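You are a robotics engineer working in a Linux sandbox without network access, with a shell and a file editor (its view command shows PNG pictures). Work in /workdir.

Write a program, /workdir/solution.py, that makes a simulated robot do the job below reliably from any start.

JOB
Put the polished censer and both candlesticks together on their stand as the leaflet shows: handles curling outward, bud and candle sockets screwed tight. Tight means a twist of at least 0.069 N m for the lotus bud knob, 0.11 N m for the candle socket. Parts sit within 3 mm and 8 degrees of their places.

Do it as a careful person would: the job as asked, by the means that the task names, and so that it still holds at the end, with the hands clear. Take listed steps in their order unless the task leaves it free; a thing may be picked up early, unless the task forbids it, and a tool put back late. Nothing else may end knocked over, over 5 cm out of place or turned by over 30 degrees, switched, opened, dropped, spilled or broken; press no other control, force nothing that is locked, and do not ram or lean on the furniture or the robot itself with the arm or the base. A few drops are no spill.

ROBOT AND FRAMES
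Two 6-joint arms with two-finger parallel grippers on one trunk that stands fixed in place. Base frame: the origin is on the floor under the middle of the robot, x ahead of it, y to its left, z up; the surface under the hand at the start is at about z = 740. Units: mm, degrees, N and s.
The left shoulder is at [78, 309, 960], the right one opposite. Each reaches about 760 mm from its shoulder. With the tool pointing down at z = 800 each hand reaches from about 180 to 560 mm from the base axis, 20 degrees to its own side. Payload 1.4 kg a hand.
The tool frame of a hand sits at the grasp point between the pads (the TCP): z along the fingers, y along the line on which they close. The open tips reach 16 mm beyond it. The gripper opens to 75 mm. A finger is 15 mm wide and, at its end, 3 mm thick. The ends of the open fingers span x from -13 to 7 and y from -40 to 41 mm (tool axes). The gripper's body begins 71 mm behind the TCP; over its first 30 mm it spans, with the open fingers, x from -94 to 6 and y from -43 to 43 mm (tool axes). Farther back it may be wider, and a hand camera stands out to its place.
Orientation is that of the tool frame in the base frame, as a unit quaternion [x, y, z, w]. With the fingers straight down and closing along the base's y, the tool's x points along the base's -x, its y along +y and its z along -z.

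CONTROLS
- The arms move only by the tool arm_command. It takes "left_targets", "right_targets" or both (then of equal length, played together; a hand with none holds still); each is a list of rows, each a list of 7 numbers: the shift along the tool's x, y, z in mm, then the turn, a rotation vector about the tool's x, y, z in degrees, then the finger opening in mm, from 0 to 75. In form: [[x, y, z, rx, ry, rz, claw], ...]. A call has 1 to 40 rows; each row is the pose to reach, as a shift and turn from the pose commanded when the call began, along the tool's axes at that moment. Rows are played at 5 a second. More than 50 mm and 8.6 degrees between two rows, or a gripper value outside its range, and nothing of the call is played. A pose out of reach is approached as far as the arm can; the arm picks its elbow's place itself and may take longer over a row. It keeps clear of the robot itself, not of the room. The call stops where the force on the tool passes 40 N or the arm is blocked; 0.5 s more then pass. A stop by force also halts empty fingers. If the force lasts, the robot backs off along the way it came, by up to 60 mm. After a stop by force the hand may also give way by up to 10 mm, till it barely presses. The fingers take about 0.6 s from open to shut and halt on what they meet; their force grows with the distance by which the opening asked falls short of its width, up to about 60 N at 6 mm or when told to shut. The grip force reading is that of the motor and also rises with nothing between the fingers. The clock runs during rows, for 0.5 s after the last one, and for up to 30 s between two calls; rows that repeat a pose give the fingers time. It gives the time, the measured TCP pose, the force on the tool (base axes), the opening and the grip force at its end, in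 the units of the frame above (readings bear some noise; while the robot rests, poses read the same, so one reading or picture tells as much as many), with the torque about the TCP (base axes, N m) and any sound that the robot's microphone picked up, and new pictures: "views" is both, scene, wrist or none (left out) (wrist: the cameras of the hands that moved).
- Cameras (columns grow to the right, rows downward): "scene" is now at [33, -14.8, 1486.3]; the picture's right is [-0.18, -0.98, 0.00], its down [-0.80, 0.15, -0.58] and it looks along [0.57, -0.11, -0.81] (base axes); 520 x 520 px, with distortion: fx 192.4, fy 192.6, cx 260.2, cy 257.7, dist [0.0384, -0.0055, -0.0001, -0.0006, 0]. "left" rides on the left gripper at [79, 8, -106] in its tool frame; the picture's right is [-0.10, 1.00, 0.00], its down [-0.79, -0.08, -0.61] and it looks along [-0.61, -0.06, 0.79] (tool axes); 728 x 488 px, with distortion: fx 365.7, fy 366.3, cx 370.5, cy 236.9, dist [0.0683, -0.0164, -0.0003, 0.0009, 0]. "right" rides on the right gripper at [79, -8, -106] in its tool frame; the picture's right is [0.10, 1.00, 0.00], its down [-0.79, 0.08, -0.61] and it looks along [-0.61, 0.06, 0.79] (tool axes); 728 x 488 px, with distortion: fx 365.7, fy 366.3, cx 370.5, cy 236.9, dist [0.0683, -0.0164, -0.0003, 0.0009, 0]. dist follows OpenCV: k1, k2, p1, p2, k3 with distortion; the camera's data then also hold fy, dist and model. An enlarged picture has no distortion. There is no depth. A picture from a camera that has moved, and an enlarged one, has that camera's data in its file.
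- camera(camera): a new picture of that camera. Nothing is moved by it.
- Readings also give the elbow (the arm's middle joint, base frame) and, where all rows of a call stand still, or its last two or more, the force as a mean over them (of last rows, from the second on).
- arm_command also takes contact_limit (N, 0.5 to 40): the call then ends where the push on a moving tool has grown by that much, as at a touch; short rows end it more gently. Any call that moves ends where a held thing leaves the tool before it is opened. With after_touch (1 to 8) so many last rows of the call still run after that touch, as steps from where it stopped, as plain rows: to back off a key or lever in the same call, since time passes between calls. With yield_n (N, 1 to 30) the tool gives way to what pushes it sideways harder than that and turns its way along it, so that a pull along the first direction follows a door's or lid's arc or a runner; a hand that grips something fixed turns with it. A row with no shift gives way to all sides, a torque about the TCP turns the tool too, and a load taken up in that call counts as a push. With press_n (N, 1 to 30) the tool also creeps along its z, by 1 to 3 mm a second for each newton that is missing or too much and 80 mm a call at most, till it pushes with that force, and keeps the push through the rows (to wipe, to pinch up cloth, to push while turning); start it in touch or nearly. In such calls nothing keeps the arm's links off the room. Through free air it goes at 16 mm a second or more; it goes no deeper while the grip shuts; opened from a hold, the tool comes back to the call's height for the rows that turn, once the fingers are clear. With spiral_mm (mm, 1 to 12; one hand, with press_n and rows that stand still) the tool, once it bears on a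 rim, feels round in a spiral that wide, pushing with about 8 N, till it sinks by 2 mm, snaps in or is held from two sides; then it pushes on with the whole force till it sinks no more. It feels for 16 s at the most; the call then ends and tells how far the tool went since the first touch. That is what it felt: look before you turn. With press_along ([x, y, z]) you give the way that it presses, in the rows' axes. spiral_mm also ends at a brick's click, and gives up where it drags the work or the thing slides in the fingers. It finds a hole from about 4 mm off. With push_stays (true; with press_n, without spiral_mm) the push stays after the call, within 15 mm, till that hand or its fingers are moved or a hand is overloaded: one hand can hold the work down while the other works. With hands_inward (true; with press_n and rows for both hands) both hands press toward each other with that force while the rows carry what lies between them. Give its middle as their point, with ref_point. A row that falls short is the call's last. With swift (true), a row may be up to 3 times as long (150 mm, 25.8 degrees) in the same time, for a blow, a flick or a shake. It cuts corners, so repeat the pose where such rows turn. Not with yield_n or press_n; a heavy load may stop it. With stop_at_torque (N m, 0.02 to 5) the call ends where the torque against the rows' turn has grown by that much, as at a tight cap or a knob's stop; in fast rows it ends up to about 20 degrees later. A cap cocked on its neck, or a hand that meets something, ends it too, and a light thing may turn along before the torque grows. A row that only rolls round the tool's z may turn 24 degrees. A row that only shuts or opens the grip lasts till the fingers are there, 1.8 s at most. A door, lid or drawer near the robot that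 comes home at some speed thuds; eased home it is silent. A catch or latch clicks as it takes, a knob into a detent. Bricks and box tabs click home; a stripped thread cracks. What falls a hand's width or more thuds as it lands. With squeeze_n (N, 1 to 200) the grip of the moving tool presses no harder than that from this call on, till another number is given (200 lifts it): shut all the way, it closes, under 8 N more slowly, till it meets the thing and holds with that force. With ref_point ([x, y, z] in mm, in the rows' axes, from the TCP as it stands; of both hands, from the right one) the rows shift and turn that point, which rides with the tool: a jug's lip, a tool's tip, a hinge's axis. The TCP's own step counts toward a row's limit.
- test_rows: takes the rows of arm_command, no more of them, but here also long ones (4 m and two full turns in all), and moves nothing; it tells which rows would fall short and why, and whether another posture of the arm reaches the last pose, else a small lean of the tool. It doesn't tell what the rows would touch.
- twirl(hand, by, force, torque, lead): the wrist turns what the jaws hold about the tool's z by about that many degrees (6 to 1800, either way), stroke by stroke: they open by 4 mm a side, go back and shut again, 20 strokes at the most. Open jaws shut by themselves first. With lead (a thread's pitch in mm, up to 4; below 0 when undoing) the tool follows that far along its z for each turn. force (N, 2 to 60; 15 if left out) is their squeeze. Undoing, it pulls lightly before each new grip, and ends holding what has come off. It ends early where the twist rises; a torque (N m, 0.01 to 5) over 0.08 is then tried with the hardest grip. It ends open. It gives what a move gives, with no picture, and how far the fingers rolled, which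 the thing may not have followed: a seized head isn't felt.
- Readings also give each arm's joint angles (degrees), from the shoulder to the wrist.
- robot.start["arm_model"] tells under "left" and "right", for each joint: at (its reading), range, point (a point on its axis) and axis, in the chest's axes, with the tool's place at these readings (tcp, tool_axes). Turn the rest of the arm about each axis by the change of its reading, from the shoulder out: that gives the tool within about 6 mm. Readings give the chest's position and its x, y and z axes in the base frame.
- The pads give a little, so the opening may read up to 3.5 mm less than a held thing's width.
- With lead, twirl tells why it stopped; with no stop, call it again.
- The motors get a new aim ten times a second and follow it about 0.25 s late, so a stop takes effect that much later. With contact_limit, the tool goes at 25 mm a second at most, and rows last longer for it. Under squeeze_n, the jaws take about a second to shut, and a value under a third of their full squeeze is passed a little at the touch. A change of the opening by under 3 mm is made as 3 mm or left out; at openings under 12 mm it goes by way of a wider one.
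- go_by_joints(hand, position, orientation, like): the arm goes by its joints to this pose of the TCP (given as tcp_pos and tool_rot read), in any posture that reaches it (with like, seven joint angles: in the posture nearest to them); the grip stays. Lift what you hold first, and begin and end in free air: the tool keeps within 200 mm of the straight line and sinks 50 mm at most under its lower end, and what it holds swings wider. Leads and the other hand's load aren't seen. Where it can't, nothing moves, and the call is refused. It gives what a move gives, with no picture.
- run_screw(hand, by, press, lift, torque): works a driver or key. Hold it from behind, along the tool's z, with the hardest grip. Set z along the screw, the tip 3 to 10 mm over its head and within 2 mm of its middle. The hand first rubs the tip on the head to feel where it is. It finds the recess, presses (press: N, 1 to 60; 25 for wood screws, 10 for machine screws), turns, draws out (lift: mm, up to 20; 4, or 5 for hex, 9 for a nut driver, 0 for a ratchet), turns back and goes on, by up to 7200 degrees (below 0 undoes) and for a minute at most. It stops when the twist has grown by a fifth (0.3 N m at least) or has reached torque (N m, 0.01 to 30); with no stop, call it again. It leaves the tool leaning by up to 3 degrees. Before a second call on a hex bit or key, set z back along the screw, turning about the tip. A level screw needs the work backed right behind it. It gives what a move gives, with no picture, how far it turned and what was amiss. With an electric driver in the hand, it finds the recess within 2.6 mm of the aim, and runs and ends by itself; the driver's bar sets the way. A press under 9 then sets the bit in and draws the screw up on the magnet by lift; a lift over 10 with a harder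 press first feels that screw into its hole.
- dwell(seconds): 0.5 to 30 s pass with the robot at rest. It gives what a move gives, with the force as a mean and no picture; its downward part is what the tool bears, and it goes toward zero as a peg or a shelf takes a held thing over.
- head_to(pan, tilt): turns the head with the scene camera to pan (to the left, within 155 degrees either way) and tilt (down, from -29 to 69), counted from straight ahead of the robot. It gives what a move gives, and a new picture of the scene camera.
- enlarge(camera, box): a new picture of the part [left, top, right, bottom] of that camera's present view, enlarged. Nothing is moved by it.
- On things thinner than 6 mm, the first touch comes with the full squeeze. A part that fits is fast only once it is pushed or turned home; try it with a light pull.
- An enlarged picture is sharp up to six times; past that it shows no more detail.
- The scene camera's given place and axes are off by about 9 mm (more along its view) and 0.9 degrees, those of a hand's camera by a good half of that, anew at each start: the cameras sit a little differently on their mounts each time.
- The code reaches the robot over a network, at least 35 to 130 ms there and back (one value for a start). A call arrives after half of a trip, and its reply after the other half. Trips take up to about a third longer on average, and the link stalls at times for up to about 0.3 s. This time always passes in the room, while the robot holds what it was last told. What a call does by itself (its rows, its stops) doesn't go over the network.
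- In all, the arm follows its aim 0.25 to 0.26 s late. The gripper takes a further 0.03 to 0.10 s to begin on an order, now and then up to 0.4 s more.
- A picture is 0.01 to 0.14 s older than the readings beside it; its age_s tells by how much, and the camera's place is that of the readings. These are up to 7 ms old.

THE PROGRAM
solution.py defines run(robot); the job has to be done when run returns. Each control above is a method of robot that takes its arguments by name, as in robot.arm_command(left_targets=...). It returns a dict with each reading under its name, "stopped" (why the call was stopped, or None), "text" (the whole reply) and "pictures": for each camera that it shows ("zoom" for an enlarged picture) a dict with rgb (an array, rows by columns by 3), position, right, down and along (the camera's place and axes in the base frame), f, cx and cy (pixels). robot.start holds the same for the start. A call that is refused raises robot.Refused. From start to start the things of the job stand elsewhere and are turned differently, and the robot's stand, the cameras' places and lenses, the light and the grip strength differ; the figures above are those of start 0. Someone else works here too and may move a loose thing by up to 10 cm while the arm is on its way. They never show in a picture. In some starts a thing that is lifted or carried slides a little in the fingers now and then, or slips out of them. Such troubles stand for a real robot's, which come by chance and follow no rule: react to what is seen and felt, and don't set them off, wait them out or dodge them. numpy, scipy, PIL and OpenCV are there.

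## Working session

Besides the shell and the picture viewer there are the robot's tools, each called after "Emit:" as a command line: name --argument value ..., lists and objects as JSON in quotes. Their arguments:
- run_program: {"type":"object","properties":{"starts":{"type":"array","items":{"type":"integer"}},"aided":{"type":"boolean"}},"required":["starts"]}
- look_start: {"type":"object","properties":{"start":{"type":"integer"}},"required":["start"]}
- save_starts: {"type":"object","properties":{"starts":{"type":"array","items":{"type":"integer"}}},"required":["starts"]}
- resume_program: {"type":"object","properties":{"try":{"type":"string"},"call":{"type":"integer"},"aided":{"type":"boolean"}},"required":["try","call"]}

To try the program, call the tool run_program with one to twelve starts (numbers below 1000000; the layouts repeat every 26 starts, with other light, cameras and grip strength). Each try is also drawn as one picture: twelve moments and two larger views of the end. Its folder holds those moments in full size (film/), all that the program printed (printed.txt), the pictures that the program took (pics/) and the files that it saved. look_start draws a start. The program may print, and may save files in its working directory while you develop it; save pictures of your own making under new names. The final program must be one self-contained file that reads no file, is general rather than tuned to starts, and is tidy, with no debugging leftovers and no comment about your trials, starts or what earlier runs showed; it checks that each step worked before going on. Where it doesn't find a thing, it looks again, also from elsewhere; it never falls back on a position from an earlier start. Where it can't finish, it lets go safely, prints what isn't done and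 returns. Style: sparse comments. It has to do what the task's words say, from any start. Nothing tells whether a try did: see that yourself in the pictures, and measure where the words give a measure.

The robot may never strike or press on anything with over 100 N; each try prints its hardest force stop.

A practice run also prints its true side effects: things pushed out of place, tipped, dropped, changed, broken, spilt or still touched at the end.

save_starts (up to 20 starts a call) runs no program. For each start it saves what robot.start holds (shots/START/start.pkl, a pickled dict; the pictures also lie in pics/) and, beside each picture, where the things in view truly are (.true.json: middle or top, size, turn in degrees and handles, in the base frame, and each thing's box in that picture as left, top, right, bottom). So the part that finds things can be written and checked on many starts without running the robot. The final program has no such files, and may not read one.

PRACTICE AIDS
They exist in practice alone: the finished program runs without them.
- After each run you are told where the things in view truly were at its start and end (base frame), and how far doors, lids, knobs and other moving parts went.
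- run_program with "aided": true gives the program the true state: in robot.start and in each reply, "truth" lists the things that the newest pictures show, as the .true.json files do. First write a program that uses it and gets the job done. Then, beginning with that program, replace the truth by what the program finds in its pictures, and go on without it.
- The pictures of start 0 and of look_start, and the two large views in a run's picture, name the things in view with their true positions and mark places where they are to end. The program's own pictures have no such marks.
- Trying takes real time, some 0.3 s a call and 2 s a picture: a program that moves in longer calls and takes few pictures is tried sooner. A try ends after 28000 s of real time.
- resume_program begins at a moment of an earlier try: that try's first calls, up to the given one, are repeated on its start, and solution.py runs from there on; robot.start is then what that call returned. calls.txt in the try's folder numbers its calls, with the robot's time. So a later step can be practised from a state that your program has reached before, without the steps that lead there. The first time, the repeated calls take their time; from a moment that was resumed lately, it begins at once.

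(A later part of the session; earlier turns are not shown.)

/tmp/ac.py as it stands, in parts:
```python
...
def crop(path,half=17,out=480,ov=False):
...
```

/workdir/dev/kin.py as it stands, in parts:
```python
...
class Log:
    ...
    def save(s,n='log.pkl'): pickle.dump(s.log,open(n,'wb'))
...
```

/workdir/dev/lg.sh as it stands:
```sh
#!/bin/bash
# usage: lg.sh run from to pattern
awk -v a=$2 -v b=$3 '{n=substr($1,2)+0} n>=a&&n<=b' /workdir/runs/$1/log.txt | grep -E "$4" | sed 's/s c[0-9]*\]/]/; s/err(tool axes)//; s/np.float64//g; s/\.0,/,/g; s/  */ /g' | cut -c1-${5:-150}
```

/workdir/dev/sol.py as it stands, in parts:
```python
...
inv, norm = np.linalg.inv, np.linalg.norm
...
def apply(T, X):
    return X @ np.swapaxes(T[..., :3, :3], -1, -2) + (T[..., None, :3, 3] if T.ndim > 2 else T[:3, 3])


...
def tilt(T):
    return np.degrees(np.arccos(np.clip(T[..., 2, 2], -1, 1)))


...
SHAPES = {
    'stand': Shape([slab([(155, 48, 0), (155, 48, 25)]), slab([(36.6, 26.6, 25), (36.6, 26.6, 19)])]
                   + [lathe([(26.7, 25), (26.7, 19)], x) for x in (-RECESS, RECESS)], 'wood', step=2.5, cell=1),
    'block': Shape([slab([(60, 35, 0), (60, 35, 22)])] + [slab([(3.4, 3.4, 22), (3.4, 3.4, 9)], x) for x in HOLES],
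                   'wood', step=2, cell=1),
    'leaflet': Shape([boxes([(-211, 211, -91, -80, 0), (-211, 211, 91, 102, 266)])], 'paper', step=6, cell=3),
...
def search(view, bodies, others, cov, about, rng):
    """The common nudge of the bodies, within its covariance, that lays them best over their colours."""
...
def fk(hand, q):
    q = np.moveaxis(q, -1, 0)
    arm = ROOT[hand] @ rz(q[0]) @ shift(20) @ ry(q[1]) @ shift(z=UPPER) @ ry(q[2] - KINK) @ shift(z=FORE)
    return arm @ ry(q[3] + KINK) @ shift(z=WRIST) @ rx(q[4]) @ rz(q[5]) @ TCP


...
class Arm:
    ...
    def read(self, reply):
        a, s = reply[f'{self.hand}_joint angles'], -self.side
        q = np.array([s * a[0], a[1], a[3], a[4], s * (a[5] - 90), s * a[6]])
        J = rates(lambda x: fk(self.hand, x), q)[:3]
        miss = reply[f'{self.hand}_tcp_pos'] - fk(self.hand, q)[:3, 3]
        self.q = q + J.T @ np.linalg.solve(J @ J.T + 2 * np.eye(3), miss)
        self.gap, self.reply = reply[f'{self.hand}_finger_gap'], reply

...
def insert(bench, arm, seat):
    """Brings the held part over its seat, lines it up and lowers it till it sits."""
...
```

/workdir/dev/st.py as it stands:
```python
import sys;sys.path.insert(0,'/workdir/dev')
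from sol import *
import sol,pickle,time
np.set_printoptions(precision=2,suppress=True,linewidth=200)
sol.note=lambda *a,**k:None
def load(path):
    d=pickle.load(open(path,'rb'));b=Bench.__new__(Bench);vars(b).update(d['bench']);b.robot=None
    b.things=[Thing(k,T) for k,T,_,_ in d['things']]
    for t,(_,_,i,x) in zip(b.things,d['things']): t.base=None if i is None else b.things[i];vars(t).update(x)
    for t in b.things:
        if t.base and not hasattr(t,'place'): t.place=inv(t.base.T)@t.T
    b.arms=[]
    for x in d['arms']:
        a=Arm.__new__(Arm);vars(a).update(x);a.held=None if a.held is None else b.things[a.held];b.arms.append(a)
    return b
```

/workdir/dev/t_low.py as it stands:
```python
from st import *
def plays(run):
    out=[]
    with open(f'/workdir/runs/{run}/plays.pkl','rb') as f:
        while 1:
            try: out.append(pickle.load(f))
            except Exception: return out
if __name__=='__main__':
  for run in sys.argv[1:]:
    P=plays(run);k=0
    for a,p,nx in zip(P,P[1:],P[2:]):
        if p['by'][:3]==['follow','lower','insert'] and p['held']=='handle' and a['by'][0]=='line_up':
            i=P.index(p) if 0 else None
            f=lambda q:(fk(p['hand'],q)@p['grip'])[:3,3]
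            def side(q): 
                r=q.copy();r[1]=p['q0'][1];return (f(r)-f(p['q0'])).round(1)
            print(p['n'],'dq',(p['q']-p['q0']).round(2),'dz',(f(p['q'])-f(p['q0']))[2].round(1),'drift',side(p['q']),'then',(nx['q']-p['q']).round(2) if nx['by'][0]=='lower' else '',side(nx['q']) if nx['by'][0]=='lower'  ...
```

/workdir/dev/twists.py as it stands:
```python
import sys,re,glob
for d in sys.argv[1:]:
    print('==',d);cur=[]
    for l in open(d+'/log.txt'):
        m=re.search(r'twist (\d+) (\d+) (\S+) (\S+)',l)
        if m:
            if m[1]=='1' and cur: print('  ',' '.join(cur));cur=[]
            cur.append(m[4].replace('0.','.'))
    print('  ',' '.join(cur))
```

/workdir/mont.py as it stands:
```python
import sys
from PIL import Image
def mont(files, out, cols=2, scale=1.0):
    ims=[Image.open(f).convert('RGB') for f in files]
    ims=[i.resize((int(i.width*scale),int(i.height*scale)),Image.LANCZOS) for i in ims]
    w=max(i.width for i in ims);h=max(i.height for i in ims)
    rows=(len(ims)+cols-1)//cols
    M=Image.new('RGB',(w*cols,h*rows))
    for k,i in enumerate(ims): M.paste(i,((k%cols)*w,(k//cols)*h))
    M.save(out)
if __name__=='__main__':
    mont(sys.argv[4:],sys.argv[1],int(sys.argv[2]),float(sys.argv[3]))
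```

Emit:
run_program --starts '[30,31,32,34,35,36,37,38]'

```text
start 30: the program ran to its end; ended at 1651 s after 979 calls; force stops 0; side effects: none; picture: runs/056_start30/film.png
truly, at the start (base frame, mm): altar stand middle [409.0, -18.0, 752.0], turned -85.0 degrees; censer plinth middle [554.0, 59.0, 751.0], turned 103.0 degrees; censer bowl middle [372.0, -338.0, 774.0], turned -150.0 degrees; censer lid middle [288.0, -206.0, 758.0], turned 157.0 degrees; censer handle middle [458.0, 314.0, 779.0], turned -9.0 degrees; candlestick foot middle [294.0, 109.0, 794.0], turned -144.0 degrees; candlestick stem middle [348.0, 268.0, 767.0], turned 9.0 degrees; wax dish middle [321.0, 438.0, 746.0], turned -137.0 degrees; censer handle middle [449.0, 258.0, 779.0], turned -9.0 degrees; candlestick foot middle [597.0, -324.0, 794.0], turned -175.0 degrees; candlestick stem middle [326.0, -486.0, 767.0], turned 161.0 degrees; wax dish middle [580.0, -154.0, 746.0], turned -119.0 degrees; lotus bud knob middle [373.0, -209.0, 750.0], turned 148.0 degrees; candle socket middle [331.0, 206.0, 751.0], turned -51.0 degrees; candle socket middle [492.0, -338.0, 751.0], turned -161.0 degrees; handle block middle [444.0, 287.0, 751.0], turned -99.0 degrees
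truly, at the end (base frame, mm): altar stand middle [409.0, -18.0, 752.0], turned -85.0 degrees; censer plinth middle [409.0, -18.0, 769.0], turned 94.0 degrees; censer bowl middle [409.0, -18.0, 807.0], turned -87.0 degrees; censer lid middle [408.0, -17.0, 854.0], turned -63.0 degrees; censer handle middle [406.0, 36.0, 843.0], turned 93.0 degrees; candlestick foot middle [418.0, -132.0, 812.0], turned -105.0 degrees; candlestick stem middle [398.0, 97.0, 819.0], turned -68.0 degrees; wax dish middle [399.0, 97.0, 853.0], turned 67.0 degrees; censer handle middle [412.0, -71.0, 843.0], turned -84.0 degrees; candlestick foot middle [398.0, 97.0, 812.0], turned 150.0 degrees; candlestick stem middle [418.0, -132.0, 819.0], turned -73.0 degrees; wax dish middle [418.0, -132.0, 853.0], turned -19.0 degrees; lotus bud knob middle [408.0, -17.0, 879.0], turned 6.0 degrees; candle socket middle [418.0, -132.0, 872.0], turned -81.0 degrees; candle socket middle [398.0, 97.0, 872.0], turned -113.0 degrees; handle block middle [443.0, 287.0, 751.0], turned -99.0 degrees
the plinth is not between the fingers
The set is assembled.

start 31: the program ran to its end; ended at 623 s after 335 calls; force stops 0; side effects: none; picture: runs/056_start31/film.png
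truly, at the start (base frame, mm): altar stand middle [611.0, -115.0, 752.0], turned 85.0 degrees; censer plinth middle [455.0, -136.0, 751.0], turned -114.0 degrees; censer bowl middle [604.0, -413.0, 774.0], turned -154.0 degrees; censer lid middle [371.0, -14.0, 758.0], turned 136.0 degrees; censer handle middle [596.0, 317.0, 779.0], turned -10.0 degrees; candlestick foot middle [376.0, 110.0, 794.0], turned 91.0 degrees; candlestick stem middle [531.0, 179.0, 767.0], turned 45.0 degrees; wax dish middle [413.0, 274.0, 746.0], turned -4.0 degrees; censer handle middle [586.0, 262.0, 779.0], turned -10.0 degrees; candlestick foot middle [339.0, -204.0, 794.0], turned -109.0 degrees; candlestick stem middle [703.0, -309.0, 767.0], turned -149.0 degrees; wax dish middle [390.0, -423.0, 746.0], turned 76.0 degrees; lotus bud knob middle [460.0, 37.0, 750.0], turned 178.0 degrees; candle socket middle [571.0, 124.0, 751.0], turned 171.0 degrees; candle socket middle [549.0, -521.0, 751.0], turned -30.0 degrees; handle block middle [581.0, 292.0, 751.0], turned -100.0 degrees
truly, at the end (base frame, mm): altar stand middle [548.0, 6.0, 764.0], turned 88.0 degrees; censer plinth middle [455.0, -136.0, 751.0], turned -114.0 degrees; censer bowl middle [604.0, -413.0, 774.0], turned -154.0 degrees; censer lid middle [377.0, -84.0, 758.0], turned 121.0 degrees; censer handle middle [596.0, 317.0, 779.0], turned -10.0 degrees; candlestick foot middle [489.0, 424.0, 794.0], turned 136.0 degrees; candlestick stem middle [531.0, 179.0, 767.0], turned 45.0 degrees; wax dish middle [399.0, 393.0, 746.0], turned 11.0 degrees; censer handle middle [586.0, 262.0, 779.0], turned -10.0 degrees; candlestick foot middle [339.0, -204.0, 794.0], turned -109.0 degrees; candlestick stem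 middle [703.0, -309.0, 767.0], turned -149.0 degrees; wax dish middle [390.0, -423.0, 746.0], turned 76.0 degrees; lotus bud knob middle [460.0, 37.0, 750.0], turned 178.0 degrees; candle socket middle [549.0, -521.0, 751.0], turned -30.0 degrees
the right arm stopped in row 11 (right hand): the held thing left the tool; the commanded pose is now the measured one
the stand is not where it was
the stand is not where it was
the stand is not where it was
the stand is not where it was
the stand is not where it was
the stand is not where it was
the stand is not where it was
the stand is not where it was
the stand is not where it was
the stand is not where it was
the stand is not where it was
Not in place: plinth, bowl, lid, bud, handle, foot, stem, dish, socket

start 32: the program ran to its end; ended at 1560 s after 957 calls; force stops 0; side effects: none; picture: runs/056_start32/film.png
truly, at the start (base frame, mm): altar stand middle [434.0, 163.0, 752.0], turned -90.0 degrees; censer plinth middle [490.0, 428.0, 751.0], turned -29.0 degrees; censer bowl middle [601.0, 164.0, 774.0], turned -172.0 degrees; censer lid middle [301.0, 122.0, 758.0], turned 79.0 degrees; censer handle middle [616.0, 551.0, 779.0], turned 19.0 degrees; candlestick foot middle [349.0, 425.0, 794.0], turned 124.0 degrees; candlestick stem middle [346.0, 271.0, 767.0], turned 120.0 degrees; wax dish middle [474.0, 545.0, 746.0], turned -34.0 degrees; candlestick foot middle [553.0, -227.0, 794.0], turned 110.0 degrees; candlestick stem middle [635.0, -13.0, 767.0], turned 170.0 degrees; wax dish middle [374.0, -130.0, 746.0], turned -154.0 degrees; lotus bud knob middle [291.0, 207.0, 750.0], turned 120.0 degrees; candle socket middle [377.0, 516.0, 751.0], turned 71.0 degrees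; candle socket middle [458.0, -86.0, 751.0], turned -154.0 degrees
truly, at the end (base frame, mm): altar stand middle [434.0, 163.0, 752.0], turned -90.0 degrees; censer plinth middle [434.0, 163.0, 769.0], turned -91.0 degrees; censer bowl middle [434.0, 163.0, 807.0], turned -90.0 degrees; censer lid middle [434.0, 164.0, 854.0], turned -118.0 degrees; censer handle middle [434.0, 217.0, 843.0], turned 90.0 degrees; candlestick foot middle [433.0, 278.0, 812.0], turned 150.0 degrees; candlestick stem middle [435.0, 48.0, 819.0], turned 135.0 degrees; wax dish middle [435.0, 48.0, 853.0], turned -25.0 degrees; censer handle middle [433.0, 110.0, 843.0], turned -90.0 degrees; candlestick foot middle [435.0, 49.0, 812.0], turned -154.0 degrees; candlestick stem middle [433.0, 278.0, 819.0], turned -91.0 degrees; wax dish middle [433.0, 278.0, 853.0], turned -55.0 degrees; lotus bud knob middle [434.0, 164.0, 879.0], turned -47.0 degrees; candle socket middle [435.0, 49.0, 872.0], turned 95.0 degrees; candle socket middle [433.0, 278.0, 872.0], turned -8.0 degrees
The set is assembled.

start 34: the program ran to its end; ended at 1652 s after 996 calls; force stops 0; side effects: none; picture: runs/056_start34/film.png
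truly, at the start (base frame, mm): altar stand middle [426.0, 5.0, 752.0], turned -90.0 degrees; censer plinth middle [309.0, 147.0, 751.0], turned 145.0 degrees; censer bowl middle [442.0, -467.0, 774.0], turned -1.0 degrees; censer lid middle [375.0, 253.0, 758.0], turned 54.0 degrees; censer handle middle [481.0, 435.0, 779.0], turned 8.0 degrees; candlestick foot middle [494.0, 257.0, 794.0], turned -154.0 degrees; wax dish middle [538.0, 79.0, 746.0], turned 176.0 degrees; censer handle middle [489.0, 379.0, 779.0], turned 8.0 degrees; candlestick foot middle [580.0, -130.0, 794.0], turned 125.0 degrees; candlestick stem middle [443.0, -205.0, 767.0], turned 152.0 degrees; wax dish middle [470.0, -318.0, 746.0], turned 76.0 degrees; lotus bud knob middle [318.0, -61.0, 750.0], turned -164.0 degrees; candle socket middle [312.0, 405.0, 751.0], turned -156.0 degrees; candle socket middle [293.0, -146.0, 751.0], turned -155.0 degrees; handle block middle [475.0, 405.0, 751.0], turned -82.0 degrees
truly, at the end (base frame, mm): altar stand middle [426.0, 5.0, 752.0], turned -90.0 degrees; censer plinth middle [426.0, 5.0, 769.0], turned 89.0 degrees; censer bowl middle [426.0, 5.0, 807.0], turned 88.0 degrees; censer lid middle [426.0, 6.0, 854.0], turned 164.0 degrees; censer handle middle [427.0, 59.0, 843.0], turned 89.0 degrees; candlestick foot middle [427.0, 121.0, 812.0], turned -125.0 degrees; candlestick stem middle [427.0, 120.0, 819.0], turned 96.0 degrees; wax dish middle [426.0, 120.0, 853.0], turned -102.0 degrees; censer handle middle [424.0, -49.0, 843.0], turned -89.0 degrees; candlestick foot middle [425.0, -110.0, 812.0], turned -141.0 degrees; candlestick stem middle [425.0, -110.0, 819.0], turned -111.0 degrees; wax dish middle [425.0, -110.0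, 853.0], turned -175.0 degrees; lotus bud knob middle [426.0, 6.0, 879.0], turned -8.0 degrees; candle socket middle [425.0, -110.0, 872.0], turned 154.0 degrees; candle socket middle [427.0, 121.0, 872.0], turned 10.0 degrees; handle block middle [474.0, 405.0, 751.0], turned -81.0 degrees
the right arm stopped in row 5 (right hand): the held thing left the tool; the commanded pose is now the measured one
the bud is not where it was
The set is assembled.

start 35: the program ran to its end; ended at 1533 s after 927 calls; force stops 0; side effects: none; picture: runs/056_start35/film.png
truly, at the start (base frame, mm): altar stand middle [406.0, 67.0, 752.0], turned -80.0 degrees; censer plinth middle [584.0, 145.0, 751.0], turned 170.0 degrees; censer bowl middle [325.0, -369.0, 774.0], turned 82.0 degrees; censer lid middle [417.0, -223.0, 758.0], turned -113.0 degrees; censer handle middle [549.0, 364.0, 779.0], turned -1.0 degrees; candlestick foot middle [309.0, 386.0, 794.0], turned -98.0 degrees; candlestick stem middle [408.0, 423.0, 767.0], turned 60.0 degrees; wax dish middle [407.0, 345.0, 746.0], turned -121.0 degrees; censer handle middle [548.0, 308.0, 779.0], turned -1.0 degrees; candlestick foot middle [508.0, -302.0, 794.0], turned -130.0 degrees; candlestick stem middle [681.0, -210.0, 767.0], turned -177.0 degrees; wax dish middle [585.0, -142.0, 746.0], turned -176.0 degrees; lotus bud knob middle [570.0, 62.0, 750.0], turned 43.0 degrees; candle socket middle [288.0, 169.0, 751.0], turned 17.0 degrees; candle socket middle [273.0, -95.0, 751.0], turned -135.0 degrees; handle block middle [539.0, 336.0, 751.0], turned -91.0 degrees
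truly, at the end (base frame, mm): altar stand middle [406.0, 67.0, 752.0], turned -80.0 degrees; censer plinth middle [407.0, 67.0, 769.0], turned 99.0 degrees; censer bowl middle [406.0, 67.0, 807.0], turned 99.0 degrees; censer lid middle [406.0, 68.0, 854.0], turned 91.0 degrees; censer handle middle [397.0, 120.0, 843.0], turned 99.0 degrees; candlestick foot middle [387.0, 182.0, 812.0], turned -72.0 degrees; candlestick stem middle [424.0, -46.0, 819.0], turned 94.0 degrees; wax dish middle [425.0, -46.0, 853.0], turned -71.0 degrees; censer handle middle [414.0, 14.0, 843.0], turned -81.0 degrees; candlestick foot middle [425.0, -46.0, 812.0], turned 9.0 degrees; candlestick stem middle [387.0, 182.0, 819.0], turned -79.0 degrees; wax dish middle [387.0, 182.0, 853.0], turned -79.0 degrees; lotus bud knob middle [406.0, 68.0, 879.0], turned -142.0 degrees; candle socket middle [387.0, 182.0, 872.0], turned 19.0 degrees; candle socket middle [425.0, -46.0, 872.0], turned -13.0 degrees
The set is assembled.

start 36: the program ran to its end; ended at 1699 s after 1079 calls; force stops 0; side effects: none; picture: runs/056_start36/film.png
truly, at the start (base frame, mm): altar stand middle [412.0, -43.0, 752.0], turned -88.0 degrees; censer plinth middle [266.0, -29.0, 751.0], turned 4.0 degrees; censer bowl middle [291.0, -340.0, 774.0], turned -79.0 degrees; censer lid middle [577.0, -97.0, 758.0], turned 29.0 degrees; censer handle middle [502.0, 264.0, 779.0], turned -18.0 degrees; candlestick foot middle [561.0, 114.0, 794.0], turned 40.0 degrees; candlestick stem middle [369.0, 254.0, 767.0], turned 152.0 degrees; wax dish middle [271.0, 273.0, 746.0], turned -92.0 degrees; censer handle middle [485.0, 210.0, 779.0], turned -18.0 degrees; candlestick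 foot middle [524.0, -387.0, 794.0], turned -113.0 degrees; candlestick stem middle [293.0, -208.0, 767.0], turned 33.0 degrees; wax dish middle [558.0, -196.0, 746.0], turned -11.0 degrees; lotus bud knob middle [307.0, -152.0, 750.0], turned -97.0 degrees; candle socket middle [234.0, 72.0, 751.0], turned 151.0 degrees; candle socket middle [246.0, -161.0, 751.0], turned -9.0 degrees; handle block middle [484.0, 240.0, 751.0], turned -108.0 degrees
truly, at the end (base frame, mm): altar stand middle [412.0, -43.0, 752.0], turned -88.0 degrees; censer plinth middle [412.0, -43.0, 769.0], turned -88.0 degrees; censer bowl middle [412.0, -43.0, 807.0], turned -90.0 degrees; censer lid middle [411.0, -42.0, 854.0], turned -172.0 degrees; censer handle middle [411.0, 11.0, 843.0], turned 91.0 degrees; candlestick foot middle [408.0, 73.0, 812.0], turned 119.0 degrees; candlestick stem middle [407.0, 72.0, 819.0], turned -125.0 degrees; wax dish middle [407.0, 72.0, 853.0], turned 37.0 degrees; censer handle middle [412.0, -97.0, 843.0], turned -89.0 degrees; candlestick foot middle [416.0, -158.0, 812.0], turned -25.0 degrees; candlestick stem middle [416.0, -158.0, 819.0], turned 90.0 degrees; wax dish middle [416.0, -158.0, 853.0], turned 63.0 degrees; lotus bud knob middle [411.0, -42.0, 879.0], turned 177.0 degrees; candle socket middle [408.0, 73.0, 872.0], turned 143.0 degrees; candle socket middle [416.0, -158.0, 872.0], turned 118.0 degrees
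the bud is not where it was
the bud is not where it was
the bud has come off its thread
the right arm stopped in row 5 (right hand): the held thing left the tool; the commanded pose is now the measured one
The set is assembled.

start 37: the program ran to its end; ended at 1505 s after 928 calls; force stops 0; side effects: none; picture: runs/056_start37/film.png
truly, at the start (base frame, mm): altar stand middle [424.0, -4.0, 752.0], turned -90.0 degrees; censer plinth middle [298.0, 46.0, 751.0], turned -74.0 degrees; censer bowl middle [661.0, -346.0, 774.0], turned 177.0 degrees; censer lid middle [296.0, -101.0, 758.0], turned 25.0 degrees; censer handle middle [521.0, 380.0, 779.0], turned -35.0 degrees; candlestick foot middle [308.0, 172.0, 794.0], turned 26.0 degrees; candlestick stem middle [561.0, 117.0, 767.0], turned -23.0 degrees; wax dish middle [499.0, 228.0, 746.0], turned 24.0 degrees; censer handle middle [490.0, 334.0, 779.0], turned -35.0 degrees; candlestick foot middle [587.0, -69.0, 794.0], turned 146.0 degrees; candlestick stem middle [396.0, -374.0, 767.0], turned 135.0 degrees; wax dish middle [515.0, -352.0, 746.0], turned 144.0 degrees; lotus bud knob middle [522.0, 0.0, 750.0], turned 161.0 degrees; candle socket middle [426.0, -218.0, 751.0], turned -37.0 degrees; handle block middle [497.0, 362.0, 751.0], turned -125.0 degrees
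truly, at the end (base frame, mm): altar stand middle [402.0, 27.0, 752.0], turned -107.0 degrees; censer plinth middle [402.0, 27.0, 769.0], turned -107.0 degrees; censer bowl middle [402.0, 27.0, 807.0], turned -109.0 degrees; censer lid middle [401.0, 27.0, 854.0], turned -176.0 degrees; censer handle middle [419.0, 78.0, 843.0], turned 71.0 degrees; candlestick foot middle [367.0, -83.0, 812.0], turned 74.0 degrees; candlestick stem middle [436.0, 137.0, 819.0], turned 67.0 degrees; wax dish middle [436.0, 137.0, 853.0], turned 71.0 degrees; censer handle middle [384.0, -23.0, 843.0], turned -108.0 degrees; candlestick foot middle [436.0, 137.0, 812.0], turned -108.0 degrees; candlestick stem middle [367.0, -84.0, 819.0], turned -93.0 degrees; wax dish middle [366.0, -84.0, 853.0], turned -110.0 degrees; lotus bud knob middle [401.0, 27.0, 879.0], turned 162.0 degrees; candle socket middle [436.0, 137.0, 872.0], turned 138.0 degrees; candle socket middle [367.0, -83.0, 872.0], turned 75.0 degrees; handle block middle [497.0, 361.0, 751.0], turned -125.0 degrees
The set is assembled.

start 38: the program ran to its end; ended at 1689 s after 1068 calls; force stops 0; side effects: none; picture: runs/056_start38/film.png
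truly, at the start (base frame, mm): altar stand middle [526.0, 2.0, 752.0], turned 179.0 degrees; censer plinth middle [652.0, -147.0, 751.0], turned -55.0 degrees; censer bowl middle [492.0, -532.0, 774.0], turned 5.0 degrees; censer lid middle [355.0, 132.0, 758.0], turned -160.0 degrees; censer handle middle [538.0, 325.0, 779.0], turned -5.0 degrees; candlestick foot middle [450.0, -126.0, 794.0], turned -43.0 degrees; candlestick stem middle [559.0, 164.0, 767.0], turned -21.0 degrees; wax dish middle [414.0, 239.0, 746.0], turned 18.0 degrees; censer handle middle [533.0, 269.0, 779.0], turned -5.0 degrees; candlestick foot middle [764.0, -292.0, 794.0], turned -78.0 degrees; candlestick stem middle [340.0, -284.0, 767.0], turned 154.0 degrees; wax dish middle [439.0, -415.0, 746.0], turned -68.0 degrees; lotus bud knob middle [546.0, -280.0, 750.0], turned 39.0 degrees; candle socket middle [370.0, 366.0, 751.0], turned -9.0 degrees; candle socket middle [529.0, -159.0, 751.0], turned -53.0 degrees; handle block middle [526.0, 298.0, 751.0], turned -95.0 degrees
truly, at the end (base frame, mm): altar stand middle [385.0, 135.0, 752.0], turned -96.0 degrees; censer plinth middle [384.0, 135.0, 769.0], turned -97.0 degrees; censer bowl middle [384.0, 135.0, 807.0], turned 82.0 degrees; censer lid middle [384.0, 136.0, 854.0], turned -5.0 degrees; censer handle middle [392.0, 188.0, 843.0], turned 82.0 degrees; candlestick foot middle [373.0, 20.0, 812.0], turned 38.0 degrees; candlestick stem middle [396.0, 250.0, 819.0], turned 58.0 degrees; wax dish middle [372.0, 20.0, 853.0], turned 39.0 degrees; censer handle middle [377.0, 82.0, 843.0], turned -97.0 degrees; candlestick foot middle [396.0, 250.0, 812.0], turned 12.0 degrees; wax dish middle [396.0, 250.0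, 853.0], turned 120.0 degrees; lotus bud knob middle [384.0, 136.0, 879.0], turned 145.0 degrees; candle socket middle [373.0, 20.0, 872.0], turned 67.0 degrees; candle socket middle [396.0, 250.0, 872.0], turned -62.0 degrees
the plinth is not between the fingers
the plinth is not between the fingers
the plinth is not where it was
The set is assembled.
```

```bash
cd /workdir
dev/lg.sh 056_start31 0 200 "bring|TROUBLE|survey|picked|held|set down|TEXT" 170 | head -50; ls runs/056_start31/*.jpg | xargs -n1 basename | tr '\n' ' '; python dev/twists.py runs/056_* | cut -c1-200
```

```text
[15 11] survey gone [] new ['leaf', 'stan', 'bloc', 'hand', 'hand', 'stem', 'bowl', 'sock', 'stem', 'sock', 'plin', 'bud', 'dish', 'dish', 'foot', 'lid', 'foot'] missing 
[43 57] bring lid right 5.30 [383.2 -20.77 758.3 ] True
[52 84] picked lid [-1.06 0.15 -0.51 -0.37 0.13 0.11] 55.00 56
[54 86] held lid gap 55.0 None tilt 0 None
[57 89] held lid gap 55.0 None tilt 0 None
[61 95] set down [-2.39 -1.17 -0.59 -0.55 0.62 -0.04] 0 0 5.29 [390. -90. 740.]
[64 99] bring dish left 5.51 [430.11 267.91 746.5 ] True
[83 140] picked dish [ 1.65 0.13 1.54 0.05 0.17 -0.04] 54.80 56
[85 142] held dish gap 54.8 None tilt 0 None
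[88 145] held dish gap 54.8 None tilt 1 None
[92 150] set down [-2.73 -0.89 -0.04 -0.29 0.64 -0.02] 0 0 5.50 [420. 390. 740.]
[95 154] bring foot left 6.36 [390.42 105.56 794.25] True
[104 181] picked foot [ 0.01 0. -1.15 0.05 0.75 -0.09] 5.20 6
[106 183] held foot gap 5.2 None tilt 0 None
[109 188] held foot gap 5.2 None tilt 0 None
[112 193] set down [-0.65 -0.28 -0.57 -0.07 0.35 0.02] 0 3 6.36 [510. 420. 740.]
[115 198] bring stand right 10.32 [ 622.69 -125.87 752.5 ] True
[129 227] picked stand [-0.09 0.33 1.27 -0.13 0.19 0.05] 51.20 52
[131 229] held stand gap 51.2 None tilt 1 None
[132 232] TROUBLE the right arm stopped in row 11 (right hand): the held thing left the tool; the commanded pose is now the measured one []
[149 248] survey gone [('socket', (0.09), (0.0))] new ['stan'] missing ['socket']
[149 248] bring stand left 10.57 [568.22 -3.98 752.5 ] True
[152 264] TROUBLE the stand is not where it was []
[170 280] survey gone [('stand', (0.15), (0.17))] new ['stan'] missing ['socket']
[170 280] bring stand left 12.13 [568.41 -4.28 752.5 ] True
[173 303] TROUBLE the stand is not where it was []
[191 320] survey gone [] new [] missing ['socket']
[191 320] bring stand right 11.69 [568.48 -5.31 752.5 ] True
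[194 344] TROUBLE the stand is not where it was []
o0019.jpg o0022.jpg o0025.jpg o0028.jpg o0034.jpg o0037.jpg o0040.jpg o0043.jpg o0046.jpg o0048.jpg o0051.jpg o0054.jpg o0057.jpg o0069.jpg o0074.jpg o0082.jpg o0085.jpg o0088.jpg o0098.jpg o0100.jpg o0103.jpg o0106.jpg o0109.jpg o0120.jpg o0124.jpg o0128.jpg o0131.jpg o0152.jpg o0173.jpg o0194.jpg o0210.jpg o0226.jpg o0242.jpg o0258.jpg o0274.jpg o0290.jpg o0306.jpg o0322.jpg s0015.jpg s0149.jpg s0170.jpg s0191.jpg s0207.jpg s0223.jpg s0239.jpg s0255.jpg s0271.jpg s0287.jpg s0303.jpg s0319.jpg s0335.jpg == runs/056_start30
   .00 .03 .00 .02 .04 .06 .01 .02 .03 .02 .04 .05 .06 .18 .23
   .04 .03 .03 .05 .03 .07 .02 .07 .19 .24 .21
   .03 .02 .04 .04 .04 .06 .07 .06 .05 .03 .19 .21 .18 .17 .22 .18 .27
== runs/056_start31
   
== runs/056_start32
   .03 .08 .04 .07 .08 .08 .04 .05 .08 .03 .02 .08 .04 .24 .29
   .05 .05 .10 .04 .05 .09 .05 .06 .25 .29 .27
   .05 .06 .05 .03 .03 .06 .04 .08 .31 .37 .32
== runs/056_start34
   .05 .10 .05 .02 .03 .06 .07 .06 .02 .05 .09 .04 .06 .22 .24
   .05 .03 .05 .08 .03 .05 .05 .05 .26 .27 .30
   .04 .08 .08 .04 .03 .03 .08 .03 .16 .23 .25
== runs/056_start35
   .07 .09 .10 .11 .12 .09 .09 .08 .09 .11 .07 .09 .12 .32 .31
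   .06 .06 .04 .06 .13 .07 .10 .07 .21 .35 .36
   .11 .11 .12 .10 .04 .06 .10 .08 .23 .38 .30
== runs/056_start36
   .13 .09 .12 .11 .11 .10 .09 .08 .07 .10 .08 .11 .10 .23 .29
   .10 .06 .12 .09 .10 .10 .13 .11 .30 .32 .38
   .11 .09 .12 .02 .06 .05 .07 .08 .24 .25 .32
== runs/056_start37
   .11 .11 .10 .07 .09 .11 .09 .11 .14 .09 .11 .08 .12 .27 .25
   .11 .08 .09 .08 .08 .09 .09 .09 .36 .38 .24
   .03 .09 .04 .04 .04 .05 .07 .06 .16 .31 .22
== runs/056_start38
   .05 .03 .01 .08 .08 .06 .06 .12 .01 .06 .03 .05 .09 .23 .21
   .09 .08 .07 .04 .06 .08 .09 .03 .28 .29 .28
   .04 .04 .05 .06 .05 .04 .08 .02 .28 .30 .25
```

```bash
cd /workdir; python - <<'E'
from PIL import Image
a=Image.open('runs/056_start31/s0149.jpg');print(a.size)
w,h=a.size
a=a.crop((int(w*.3),int(h*.15),int(w*.75),int(h*.65)));a.save('v/b.png')
E
python mont.py v/a.png 2 1 runs/056_start31/o0152.jpg runs/056_start31/o0194.jpg; dev/lg.sh 056_start31 120 200 "look" 170
```

```text
(1936, 916)
[120 217] look right True d [-0.7 0.3 -1.9 0.4 0.1 -0. ] stan0.60/0.8 stem0.70/0.9
[124 221] look right True d [ 0.2 0.5 0.3 0. -0. 0. ] stan0.59/0.7 stem0.74/1.0
[128 225] look right True d [-0.1 -0.1 0.3 -0. -0. -0. ] stan0.59/0.6 stem0.75/1.0
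[131 229] look right False d [ 0. -0. 0. -0. 0. 0.] stem0.26/0.6
[152 264] look left False d [-0. 0.1 0.1 0. -0. -0. ] stem0.45/0.4 stan0.31/0.0
[173 303] look left False d [-0. 0. 0. 0. -0. -0.] stem0.30/0.2 stan0.32/0.1
[194 344] look right False d [ 0. -0. 0.1 -0.1 0. 0. ] stem0.69/1.0 plin0.69/0.4 stan0.29/0.2
```

View /workdir/v/a.png

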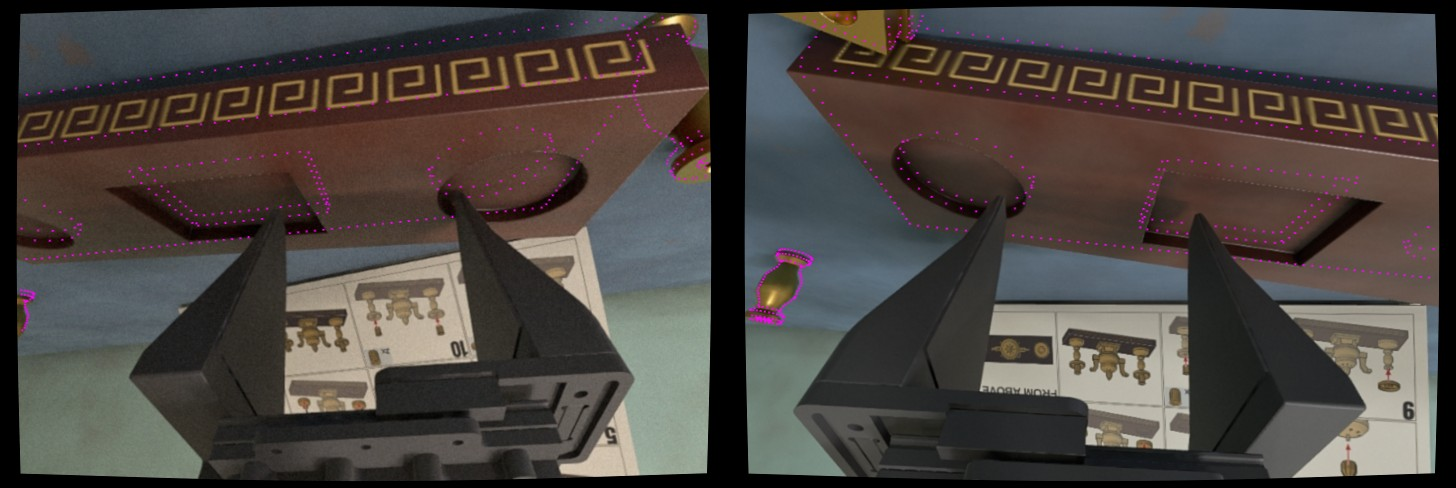

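View /workdir/v/b.png

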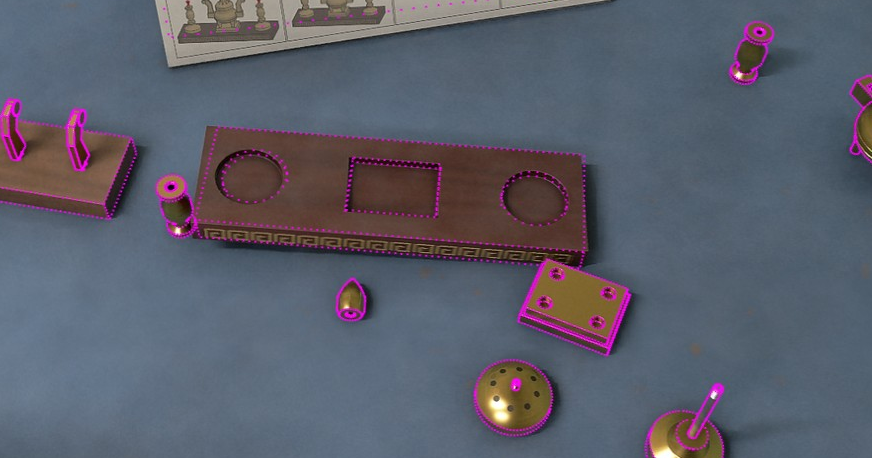

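```bash
cd /workdir/dev; export OPENBLAS_NUM_THREADS=1; cat > /tmp/t.py <<'E'
import sys,glob,re;sys.path.insert(0,'/workdir/dev')
from t_low import *
for f in sorted(glob.glob('/workdir/runs/0[345]*/log.txt')):
    L=open(f).read().split('\n');run=f.split('/')[-2]
    ev=[i for i,l in enumerate(L) if 'TROUBLE' in l and 'held thing left' in l]
    if not ev: continue
    P=plays(run)
    for i in ev:
        n=int(L[i].split()[0][1:]);t=int(L[i].split()[1][:-1])
        pk=[l for l in L[:i] if 'picked' in l];tp=int(pk[-1].split()[1][:-1])
        p=[p for p in P if p['n']==n]
        if not p or not p[0]['held']: continue
        p=p[0];T=fk(p['hand'],p['q']);z=apply(T@p['grip'],SHAPES[p['held']].corners)[:,2].min()-740
        print(run,p['held'],'pick#',len(pk),'dt',t-tp,p['by'][1],'height',round(z),'moved',round(norm((T-fk(p['hand'],p['q0']))[:2,3])),'tilt',round(float(tilt(T@p['grip']))), re.search(r'row \d+',L[i]).group())
E
python /tmp/t.py
```

```text
Traceback (most recent call last):
  File "/tmp/t.py", line 9, in <module>
    n=int(L[i].split()[0][1:]);t=int(L[i].split()[1][:-1])
                                 ~~~^^^^^^^^^^^^^^^^^^^^^^
ValueError: invalid literal for int() with base 10: '425s'
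```

```bash
cd /workdir/dev; export OPENBLAS_NUM_THREADS=1; sed -i "s/t=int(L\[i\].split()\[1\]\[:-1\])/t=int(L[i].split()[1].rstrip('s]'))/; s/tp=int(pk\[-1\].split()\[1\]\[:-1\])/tp=int(pk[-1].split()[1].rstrip('s]'))/" /tmp/t.py; python /tmp/t.py; cd ..; dev/lg.sh 056_start36 150 480 "bring|TROUBLE|survey|picked|set down|seated|entry" 150 | head -50; dev/lg.sh 056_start38 0 330 "bring|TROUBLE|survey|picked|shove" 150 | head -30;  dev/lg.sh 056_start30 0 130 "bring|TROUBLE|survey|picked|shove|look" 150 | sed -n 9,30p
```

```text
033_start11 bud pick# 9 dt 5 swing height 99 moved 160 tilt 1 row 10
037_start14 bowl pick# 2 dt 5 swing height 65 moved 153 tilt 2 row 7
040_start6 bud pick# 5 dt 4 follow height 90 moved 6 tilt 2 row 6
041_start8 stem pick# 17 dt 4 follow height 126 moved 4 tilt 0 row 7
043_start14 bud pick# 5 dt 2 slide height 35 moved 2 tilt 4 row 5
047_start2 handle pick# 25 dt 60 line_up height 85 moved 0 tilt 1 row 3
048_start16 bud pick# 7 dt 1 slide height 35 moved 2 tilt 3 row 5
049_start24 foot pick# 11 dt 4 swing height 120 moved 18 tilt 3 row 6
054_start26 foot pick# 14 dt 5 swing height 150 moved 37 tilt 2 row 8
054_start28 handle pick# 10 dt 2 slide height 36 moved 1 tilt 2 row 5
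056_start31 stand pick# 4 dt 5 swing height 106 moved 202 tilt 5 row 11
056_start34 bowl pick# 2 dt 2 slide height 38 moved 7 tilt 2 row 5
056_start36 dish pick# 15 dt 2 slide height 31 moved 3 tilt 3 row 5
[162 209] survey gone [] new [] missing []
[162 209] bring bud right 17.27 [ 295.95 -149.04 750.7 ] True
[170 226] TROUBLE the bud is not where it was []
[183 236] survey gone [] new ['bud'] missing []
[186 244] bring bud right 0.78 [ 295.18 -154.9 755.8 ] False
[198 267] picked bud [-0.57 0.09 0.1 -0.22 0.24 0.39] 19.40 21.00
[224 299] entry [-0.88 -0.89 -5.03 -0.82 0.89 -0.13]
[225 299] entry [-0.69 -0.7 -4.59 -0.84 0.93 -0.11]
[229 308] TROUBLE the bud has come off its thread []
[245 322] survey gone [] new ['bud'] missing []
[245 322] bring bud right 17.61 [ 451.11 -249.69 750.7 ] True
[254 342] picked bud [-1.48 -0.04 -1.07 -0.08 0.26 -0.26] 30.20 31.60
[261 353] set down [-4.47 0.6 -1.14 0.27 1.29 0.04] 0 3 17.38 [ 435.8 -330. 750.7]
[264 357] bring bud right 13.17 [ 415.26 -329.4 750.7 ] True
[275 377] picked bud [0.92 0.04 0.27 0.08 0.14 0.04] 19.40 21.00
[282 389] set down [-3.31 -0.57 -1.6 0.2 0.74 -0.22] 0 1 10.41 [ 360. -330. 740.]
[285 394] bring bud right 0.86 [ 356.94 -330.2 755.8 ] False
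[294 406] picked bud [ 0.48 0.39 0.36 -0.15 -0.04 -0.17] 19.40 21.00
[319 436] entry [-0.59 -0.57 -4.69 -0.58 0.95 -0.02]
[320 436] entry [ 0.16 -0.05 -4.29 -0.54 1.03 -0.04]
[400 627] bring handle left 3.04 [475.17 214.92 778.4 ] False
[414 649] picked handle [ 0.74 -0.1 0.84 0.39 0.01 0.35] 5.80 6
[444 690] entry [-0.34 0.27 0.28 0.79 -0.06 -0.42]
[445 690] entry [-0.2 0.67 1.11 0.41 -0.08 -0.5 ]
[471 724] entry [-0.46 0.59 -6.6 0.4 0.19 -0.32]
[472 724] entry [-0.41 0.74 -6.38 0.32 0.26 -0.26]
[475 728] seated [-0.26 0.07 0.07 -0.09 0.04 -0.21]
[479 733] bring handle left 7.06 [492.81 267.97 778.4 ] True
[15 10] survey gone [] new ['leaf', 'stan', 'bloc', 'hand', 'hand', 'foot', 'plin', 'stem', 'bowl', 'bud', 'sock', 'foot', 'dish', 'dish', 'sock', 'li
[43 56] bring dish left 5.72 [407.16 246.38 746.5 ] True
[54 84] picked dish [-0.14 -0.47 0.3 0.19 0.36 0.16] 54.00 56
[66 98] bring lid right 6.33 [348.03 140. 758.3 ] True
[79 128] picked lid [ 0.14 0.77 -0.55 -0.41 0.23 0.21] 54.80 56
[91 145] bring stand left 8.10 [518.17 7.36 752.5 ] True
[102 170] picked stand [ 0.74 0.29 0.27 0.04 0.16 -0.7 ] 51.20 52
[125 194] survey gone [] new [] missing []
[125 194] bring plinth right 4.67 [ 644.39 -141.95 751. ] False
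[139 214] picked plinth [-0.46 0.09 -2.59 -0.19 0.39 0.3 ] 71.20 66
[139 214] TROUBLE the plinth is not between the fingers []
[155 227] survey gone [] new ['plin'] missing []
[155 227] bring plinth right 5.15 [ 644. -141.48 751. ] False
[166 244] picked plinth [-1.72 -1.12 -3.65 0.14 0.38 -0.31] 71.20 66
[166 244] TROUBLE the plinth is not between the fingers []
[182 257] survey gone [] new ['plin'] missing []
[185 264] bring plinth right 6.20 [ 644.14 -142.81 751. ] False
[188 269] TROUBLE the plinth is not where it was []
[201 278] survey gone [] new [] missing []
[201 278] bring plinth right 5.28 [ 627.31 -233.71 751. ] False
[212 294] picked plinth [-0.42 -0.27 -0.43 0.1 0.02 -0.25] 65.50 66
[232 318] bring bowl right 1.08 [ 482.26 -527.04 774.4 ] False
[242 332] picked bowl [ 0.27 -0.15 1.48 0.38 0.07 -0.05] 52.90 54
[296 397] bring lid left 0.34 [ 358.11 -120.16 758.3 ] False
[307 420] picked lid [-0.14 -0.39 -0.48 0.15 0.29 0.05] 54.60 56
[43 60] look right True d [-0.1 0.1 -0.2 0. 0.2 -0.1] bloc0.64/0.8 stan0.85/0.7 hand0.61/0.7 hand0.57/0.7 dish0.73/0.7 plin0.72/0.7 stem0.81/0.8 sock0
[43 60] bring plinth left 1.70 [551.17 51.98 751. ] False
[48 74] look left True d [ 0.4 0.5 -0.4 -0.1 -0. 0.1] plin0.73/0.8
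[52 78] look left True d [ 0.4 -0.3 0.7 -0.1 0. -0. ] plin0.71/0.8
[56 83] look left True d [-0. 0. 0.2 -0. 0.1 -0. ] plin0.70/0.7
[57 84] picked plinth [-1.47 1.03 -4.5 0.12 0.97 0.02] 71.10 66
[57 84] TROUBLE the plinth is not between the fingers []
[73 98] survey gone [] new ['plin'] missing []
[73 98] shove plinth left [505.15 38.7 758.86] [553.65 66.7 758.86] 30.00
[76 108] look left True d [ 1.1 0.6 -0.8 -0. 0.1 0.1] stan0.71/0.0 bowl0.56/0.8 plin0.69/0.4
[93 130] survey gone [] new ['plin'] missing []
[93 130] bring plinth left 2.65 [578.53 67.64 751. ] False
[96 140] look left True d [ 0.1 -0.3 0.5 -0.2 0. 0.1] stan0.66/0.1 foot0.68/1.0 dish0.55/0.7 bowl0.55/0.8 plin0.65/0.9
[98 142] look left True d [ 0.3 -0.6 0. -0. 0.1 -0. ] stan0.59/0.1 dish0.55/0.7 bowl0.51/0.7 plin0.68/0.7
[101 145] look left True d [ 0. -0.1 0.1 0. 0. -0. ] stan0.62/0.1 dish0.57/0.7 bowl0.52/0.7 plin0.67/0.7
[102 147] picked plinth [ 0.38 -0.25 1.67 0.23 0.29 0.21] 47.40 48
[104 148] look left True d [-0.1 0.3 -0.8 0.2 -0.2 -0.1] stan0.63/0.1 bowl0.56/0.8
[107 153] look left True d [-0.6 0.5 -0.7 0.2 0.2 0. ] stan0.66/0.9 foot0.62/0.9 dish0.59/0.8 bowl0.51/0.8 lid0.64/1.0
[109 155] look left True d [ 0.4 0.4 1. -0. -0.1 0.1] stan0.76/0.7 dish0.57/0.8 bowl0.52/0.8 lid0.69/1.0
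[116 163] look left True d [-0.1 0.2 -0.6 0.1 0. 0. ] stan0.72/0.7 foot0.70/0.9 dish0.56/0.8 bowl0.52/0.8 lid0.67/1.0
[120 168] look left True d [ 0. -0.2 0.6 -0.1 -0. 0. ] stan0.82/0.6 dish0.56/0.8 bowl0.55/0.8 lid0.70/1.0
[127 177] look left True d [-0.3 -0.1 -1.1 0.2 0.1 0. ] stan0.64/0.7 dish0.57/0.8 bowl0.50/0.8 lid0.67/1.0 plin0.76/0.8
```

```bash
cd /workdir; dev/lg.sh 056_start36 162 232 "look|held|over|across|regrip|twist|TEXT" 170 | cut -c1-170; ls runs/056_start36/o0{16,17,18,19,20,21,22}*.jpg | xargs -n1 basename | tr '\n' ' '; python - <<'E'
from PIL import Image
E
python mont.py v/a.png 3 0.7 runs/056_start36/o0165.jpg runs/056_start36/o0170.jpg runs/056_start36/o0197.jpg runs/056_start36/o0203.jpg runs/056_start36/o0222.jpg runs/056_start36/o0225.jpg
```

```text
[165 221] look right True d [ 0.6 -0.1 -0.2 0.3 -0.1 -0. ] stan0.65/0.2 stem0.70/0.4 plin0.29/0.3 sock0.66/0.8
[167 223] look right True d [ 0.1 0.4 0.4 0.1 -0.1 0. ] stan0.63/0.1 stem0.72/0.5 sock0.66/0.8
[170 226] look right True d [ 0.1 -0.4 -0.1 -0. -0. -0. ] stan0.61/0.1 stem0.75/0.5 sock0.65/0.8
[186 244] look left True d [ 0.7 -1.3 0.7 -0.1 -0.1 -0.2] stan0.81/0.9 dish0.74/0.7 foot0.93/1.0 bowl0.66/0.4 stem0.68/0.7 sock0.61/1.0
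[191 259] look right True d [-0.2 0.1 -0.2 0. 0.1 -0.1] stan0.63/0.2 dish0.76/0.8 stem0.73/0.4 plin0.53/0.4 sock0.79/1.0 sock0.58/1.0 bud0.27/0.6
[193 261] look right True d [-0.2 0.3 0.1 0. -0.1 0. ] stan0.59/0.3 stem0.75/0.4 sock0.73/1.0
[197 266] look right True d [ 0.1 -0. -0.1 -0. -0. 0. ] stan0.61/0.4 stem0.77/0.5 sock0.75/0.9
[200 269] look right True d [-0.5 -0.4 -0.2 -0. -0.1 -0. ] stan0.65/0.4 stem0.72/0.5 sock0.76/1.0 sock0.55/1.0
[200 269] held bud SLID gap 19.4 None tilt 9 None
[203 275] look right True d [ 0.6 0.7 0.6 -0. 0.5 0. ] bloc0.69/0.7 stan0.76/0.5 lid0.59/0.3 foot0.74/0.8 dish0.78/0.7 stem0.67/1.0 bowl0.63/0.6 plin0.65/0.6 dish0.65/0.7
[203 275] held bud gap 19.4 None tilt 1 None
[205 277] look right True d [-0.3 -0.1 -0.3 -0.1 0.1 -0. ] stan0.73/0.5 lid0.63/0.3 foot0.73/0.8 dish0.80/0.6 stem0.67/1.0 bowl0.67/0.5 plin0.66/0.5 dish0.64/0.7 sock0.68
[205 277] held bud gap 19.4 None tilt 0 None
[205 277] over [-0.36 0.33 5.09 -0.27 0.37 -0.15] left [-1.15 -0.3 0.24]
[210 282] look right True d [ 0.3 0. 0.3 0. -0.1 -0. ] bloc0.68/0.6 stan0.73/0.5 lid0.64/0.3 foot0.72/0.8 dish0.77/0.6 stem0.68/1.0 bowl0.65/0.5 plin0.66/0.5 dish0.67/0.7
[210 282] held bud gap 19.4 None tilt 0 None
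[210 282] over [ 1.25 0.41 3. -0.3 0.04 -0.15] left [ 0.74 -0.01 -0.12]
[217 290] look right True d [-0.1 -0. 0.2 0. 0. -0. ] stan0.73/0.5 lid0.63/0.3 foot0.73/0.9 dish0.77/0.6 stem0.68/1.0 bowl0.67/0.5 plin0.65/0.5 dish0.66/0.7 sock0.72/0.7
[217 290] held bud gap 19.4 None tilt 0 None
[217 290] over [ 0.01 -0.21 1.28 -0.37 0.3 -0.12] left [-0.19 -0.37 0.08]
[225 299] look right True d [ 0.1 0.1 0.4 0.1 -0. -0. ] stan0.71/0.4 lid0.62/0.2 foot0.75/0.8 dish0.78/0.6 stem0.66/1.0 bowl0.66/0.5 plin0.68/0.5 dish0.66/0.7 sock0.72/0.
[225 299] held bud gap 19.4 None tilt 1 None
[227 304] TEXT heard: thud
o0165.jpg o0167.jpg o0170.jpg o0186.jpg o0191.jpg o0193.jpg o0197.jpg o0200.jpg o0203.jpg o0205.jpg o0210.jpg o0217.jpg o0225.jpg Traceback (most recent call last):
  File "/workdir/mont.py", line 12, in <module>
    mont(sys.argv[4:],sys.argv[1],int(sys.argv[2]),float(sys.argv[3]))
    ~~~~^^^^^^^^^^^^^^^^^^^^^^^^^^^^^^^^^^^^^^^^^^^^^^^^^^^^^^^^^^^^^^
  File "/workdir/mont.py", line 4, in mont
    ims=[Image.open(f).convert('RGB') for f in files]
         ~~~~~~~~~~^^^
    fp = builtins.open(filename, "rb")
FileNotFoundError: [Errno 2] No such file or directory: 'runs/056_start36/o0222.jpg'
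```

```bash
cd /workdir; R=runs/056_start36; python mont.py v/a.png 3 0.7 $R/o0165.jpg $R/o0170.jpg $R/o0191.jpg $R/o0197.jpg $R/o0200.jpg $R/o0225.jpg
```

```text
(no output)
```

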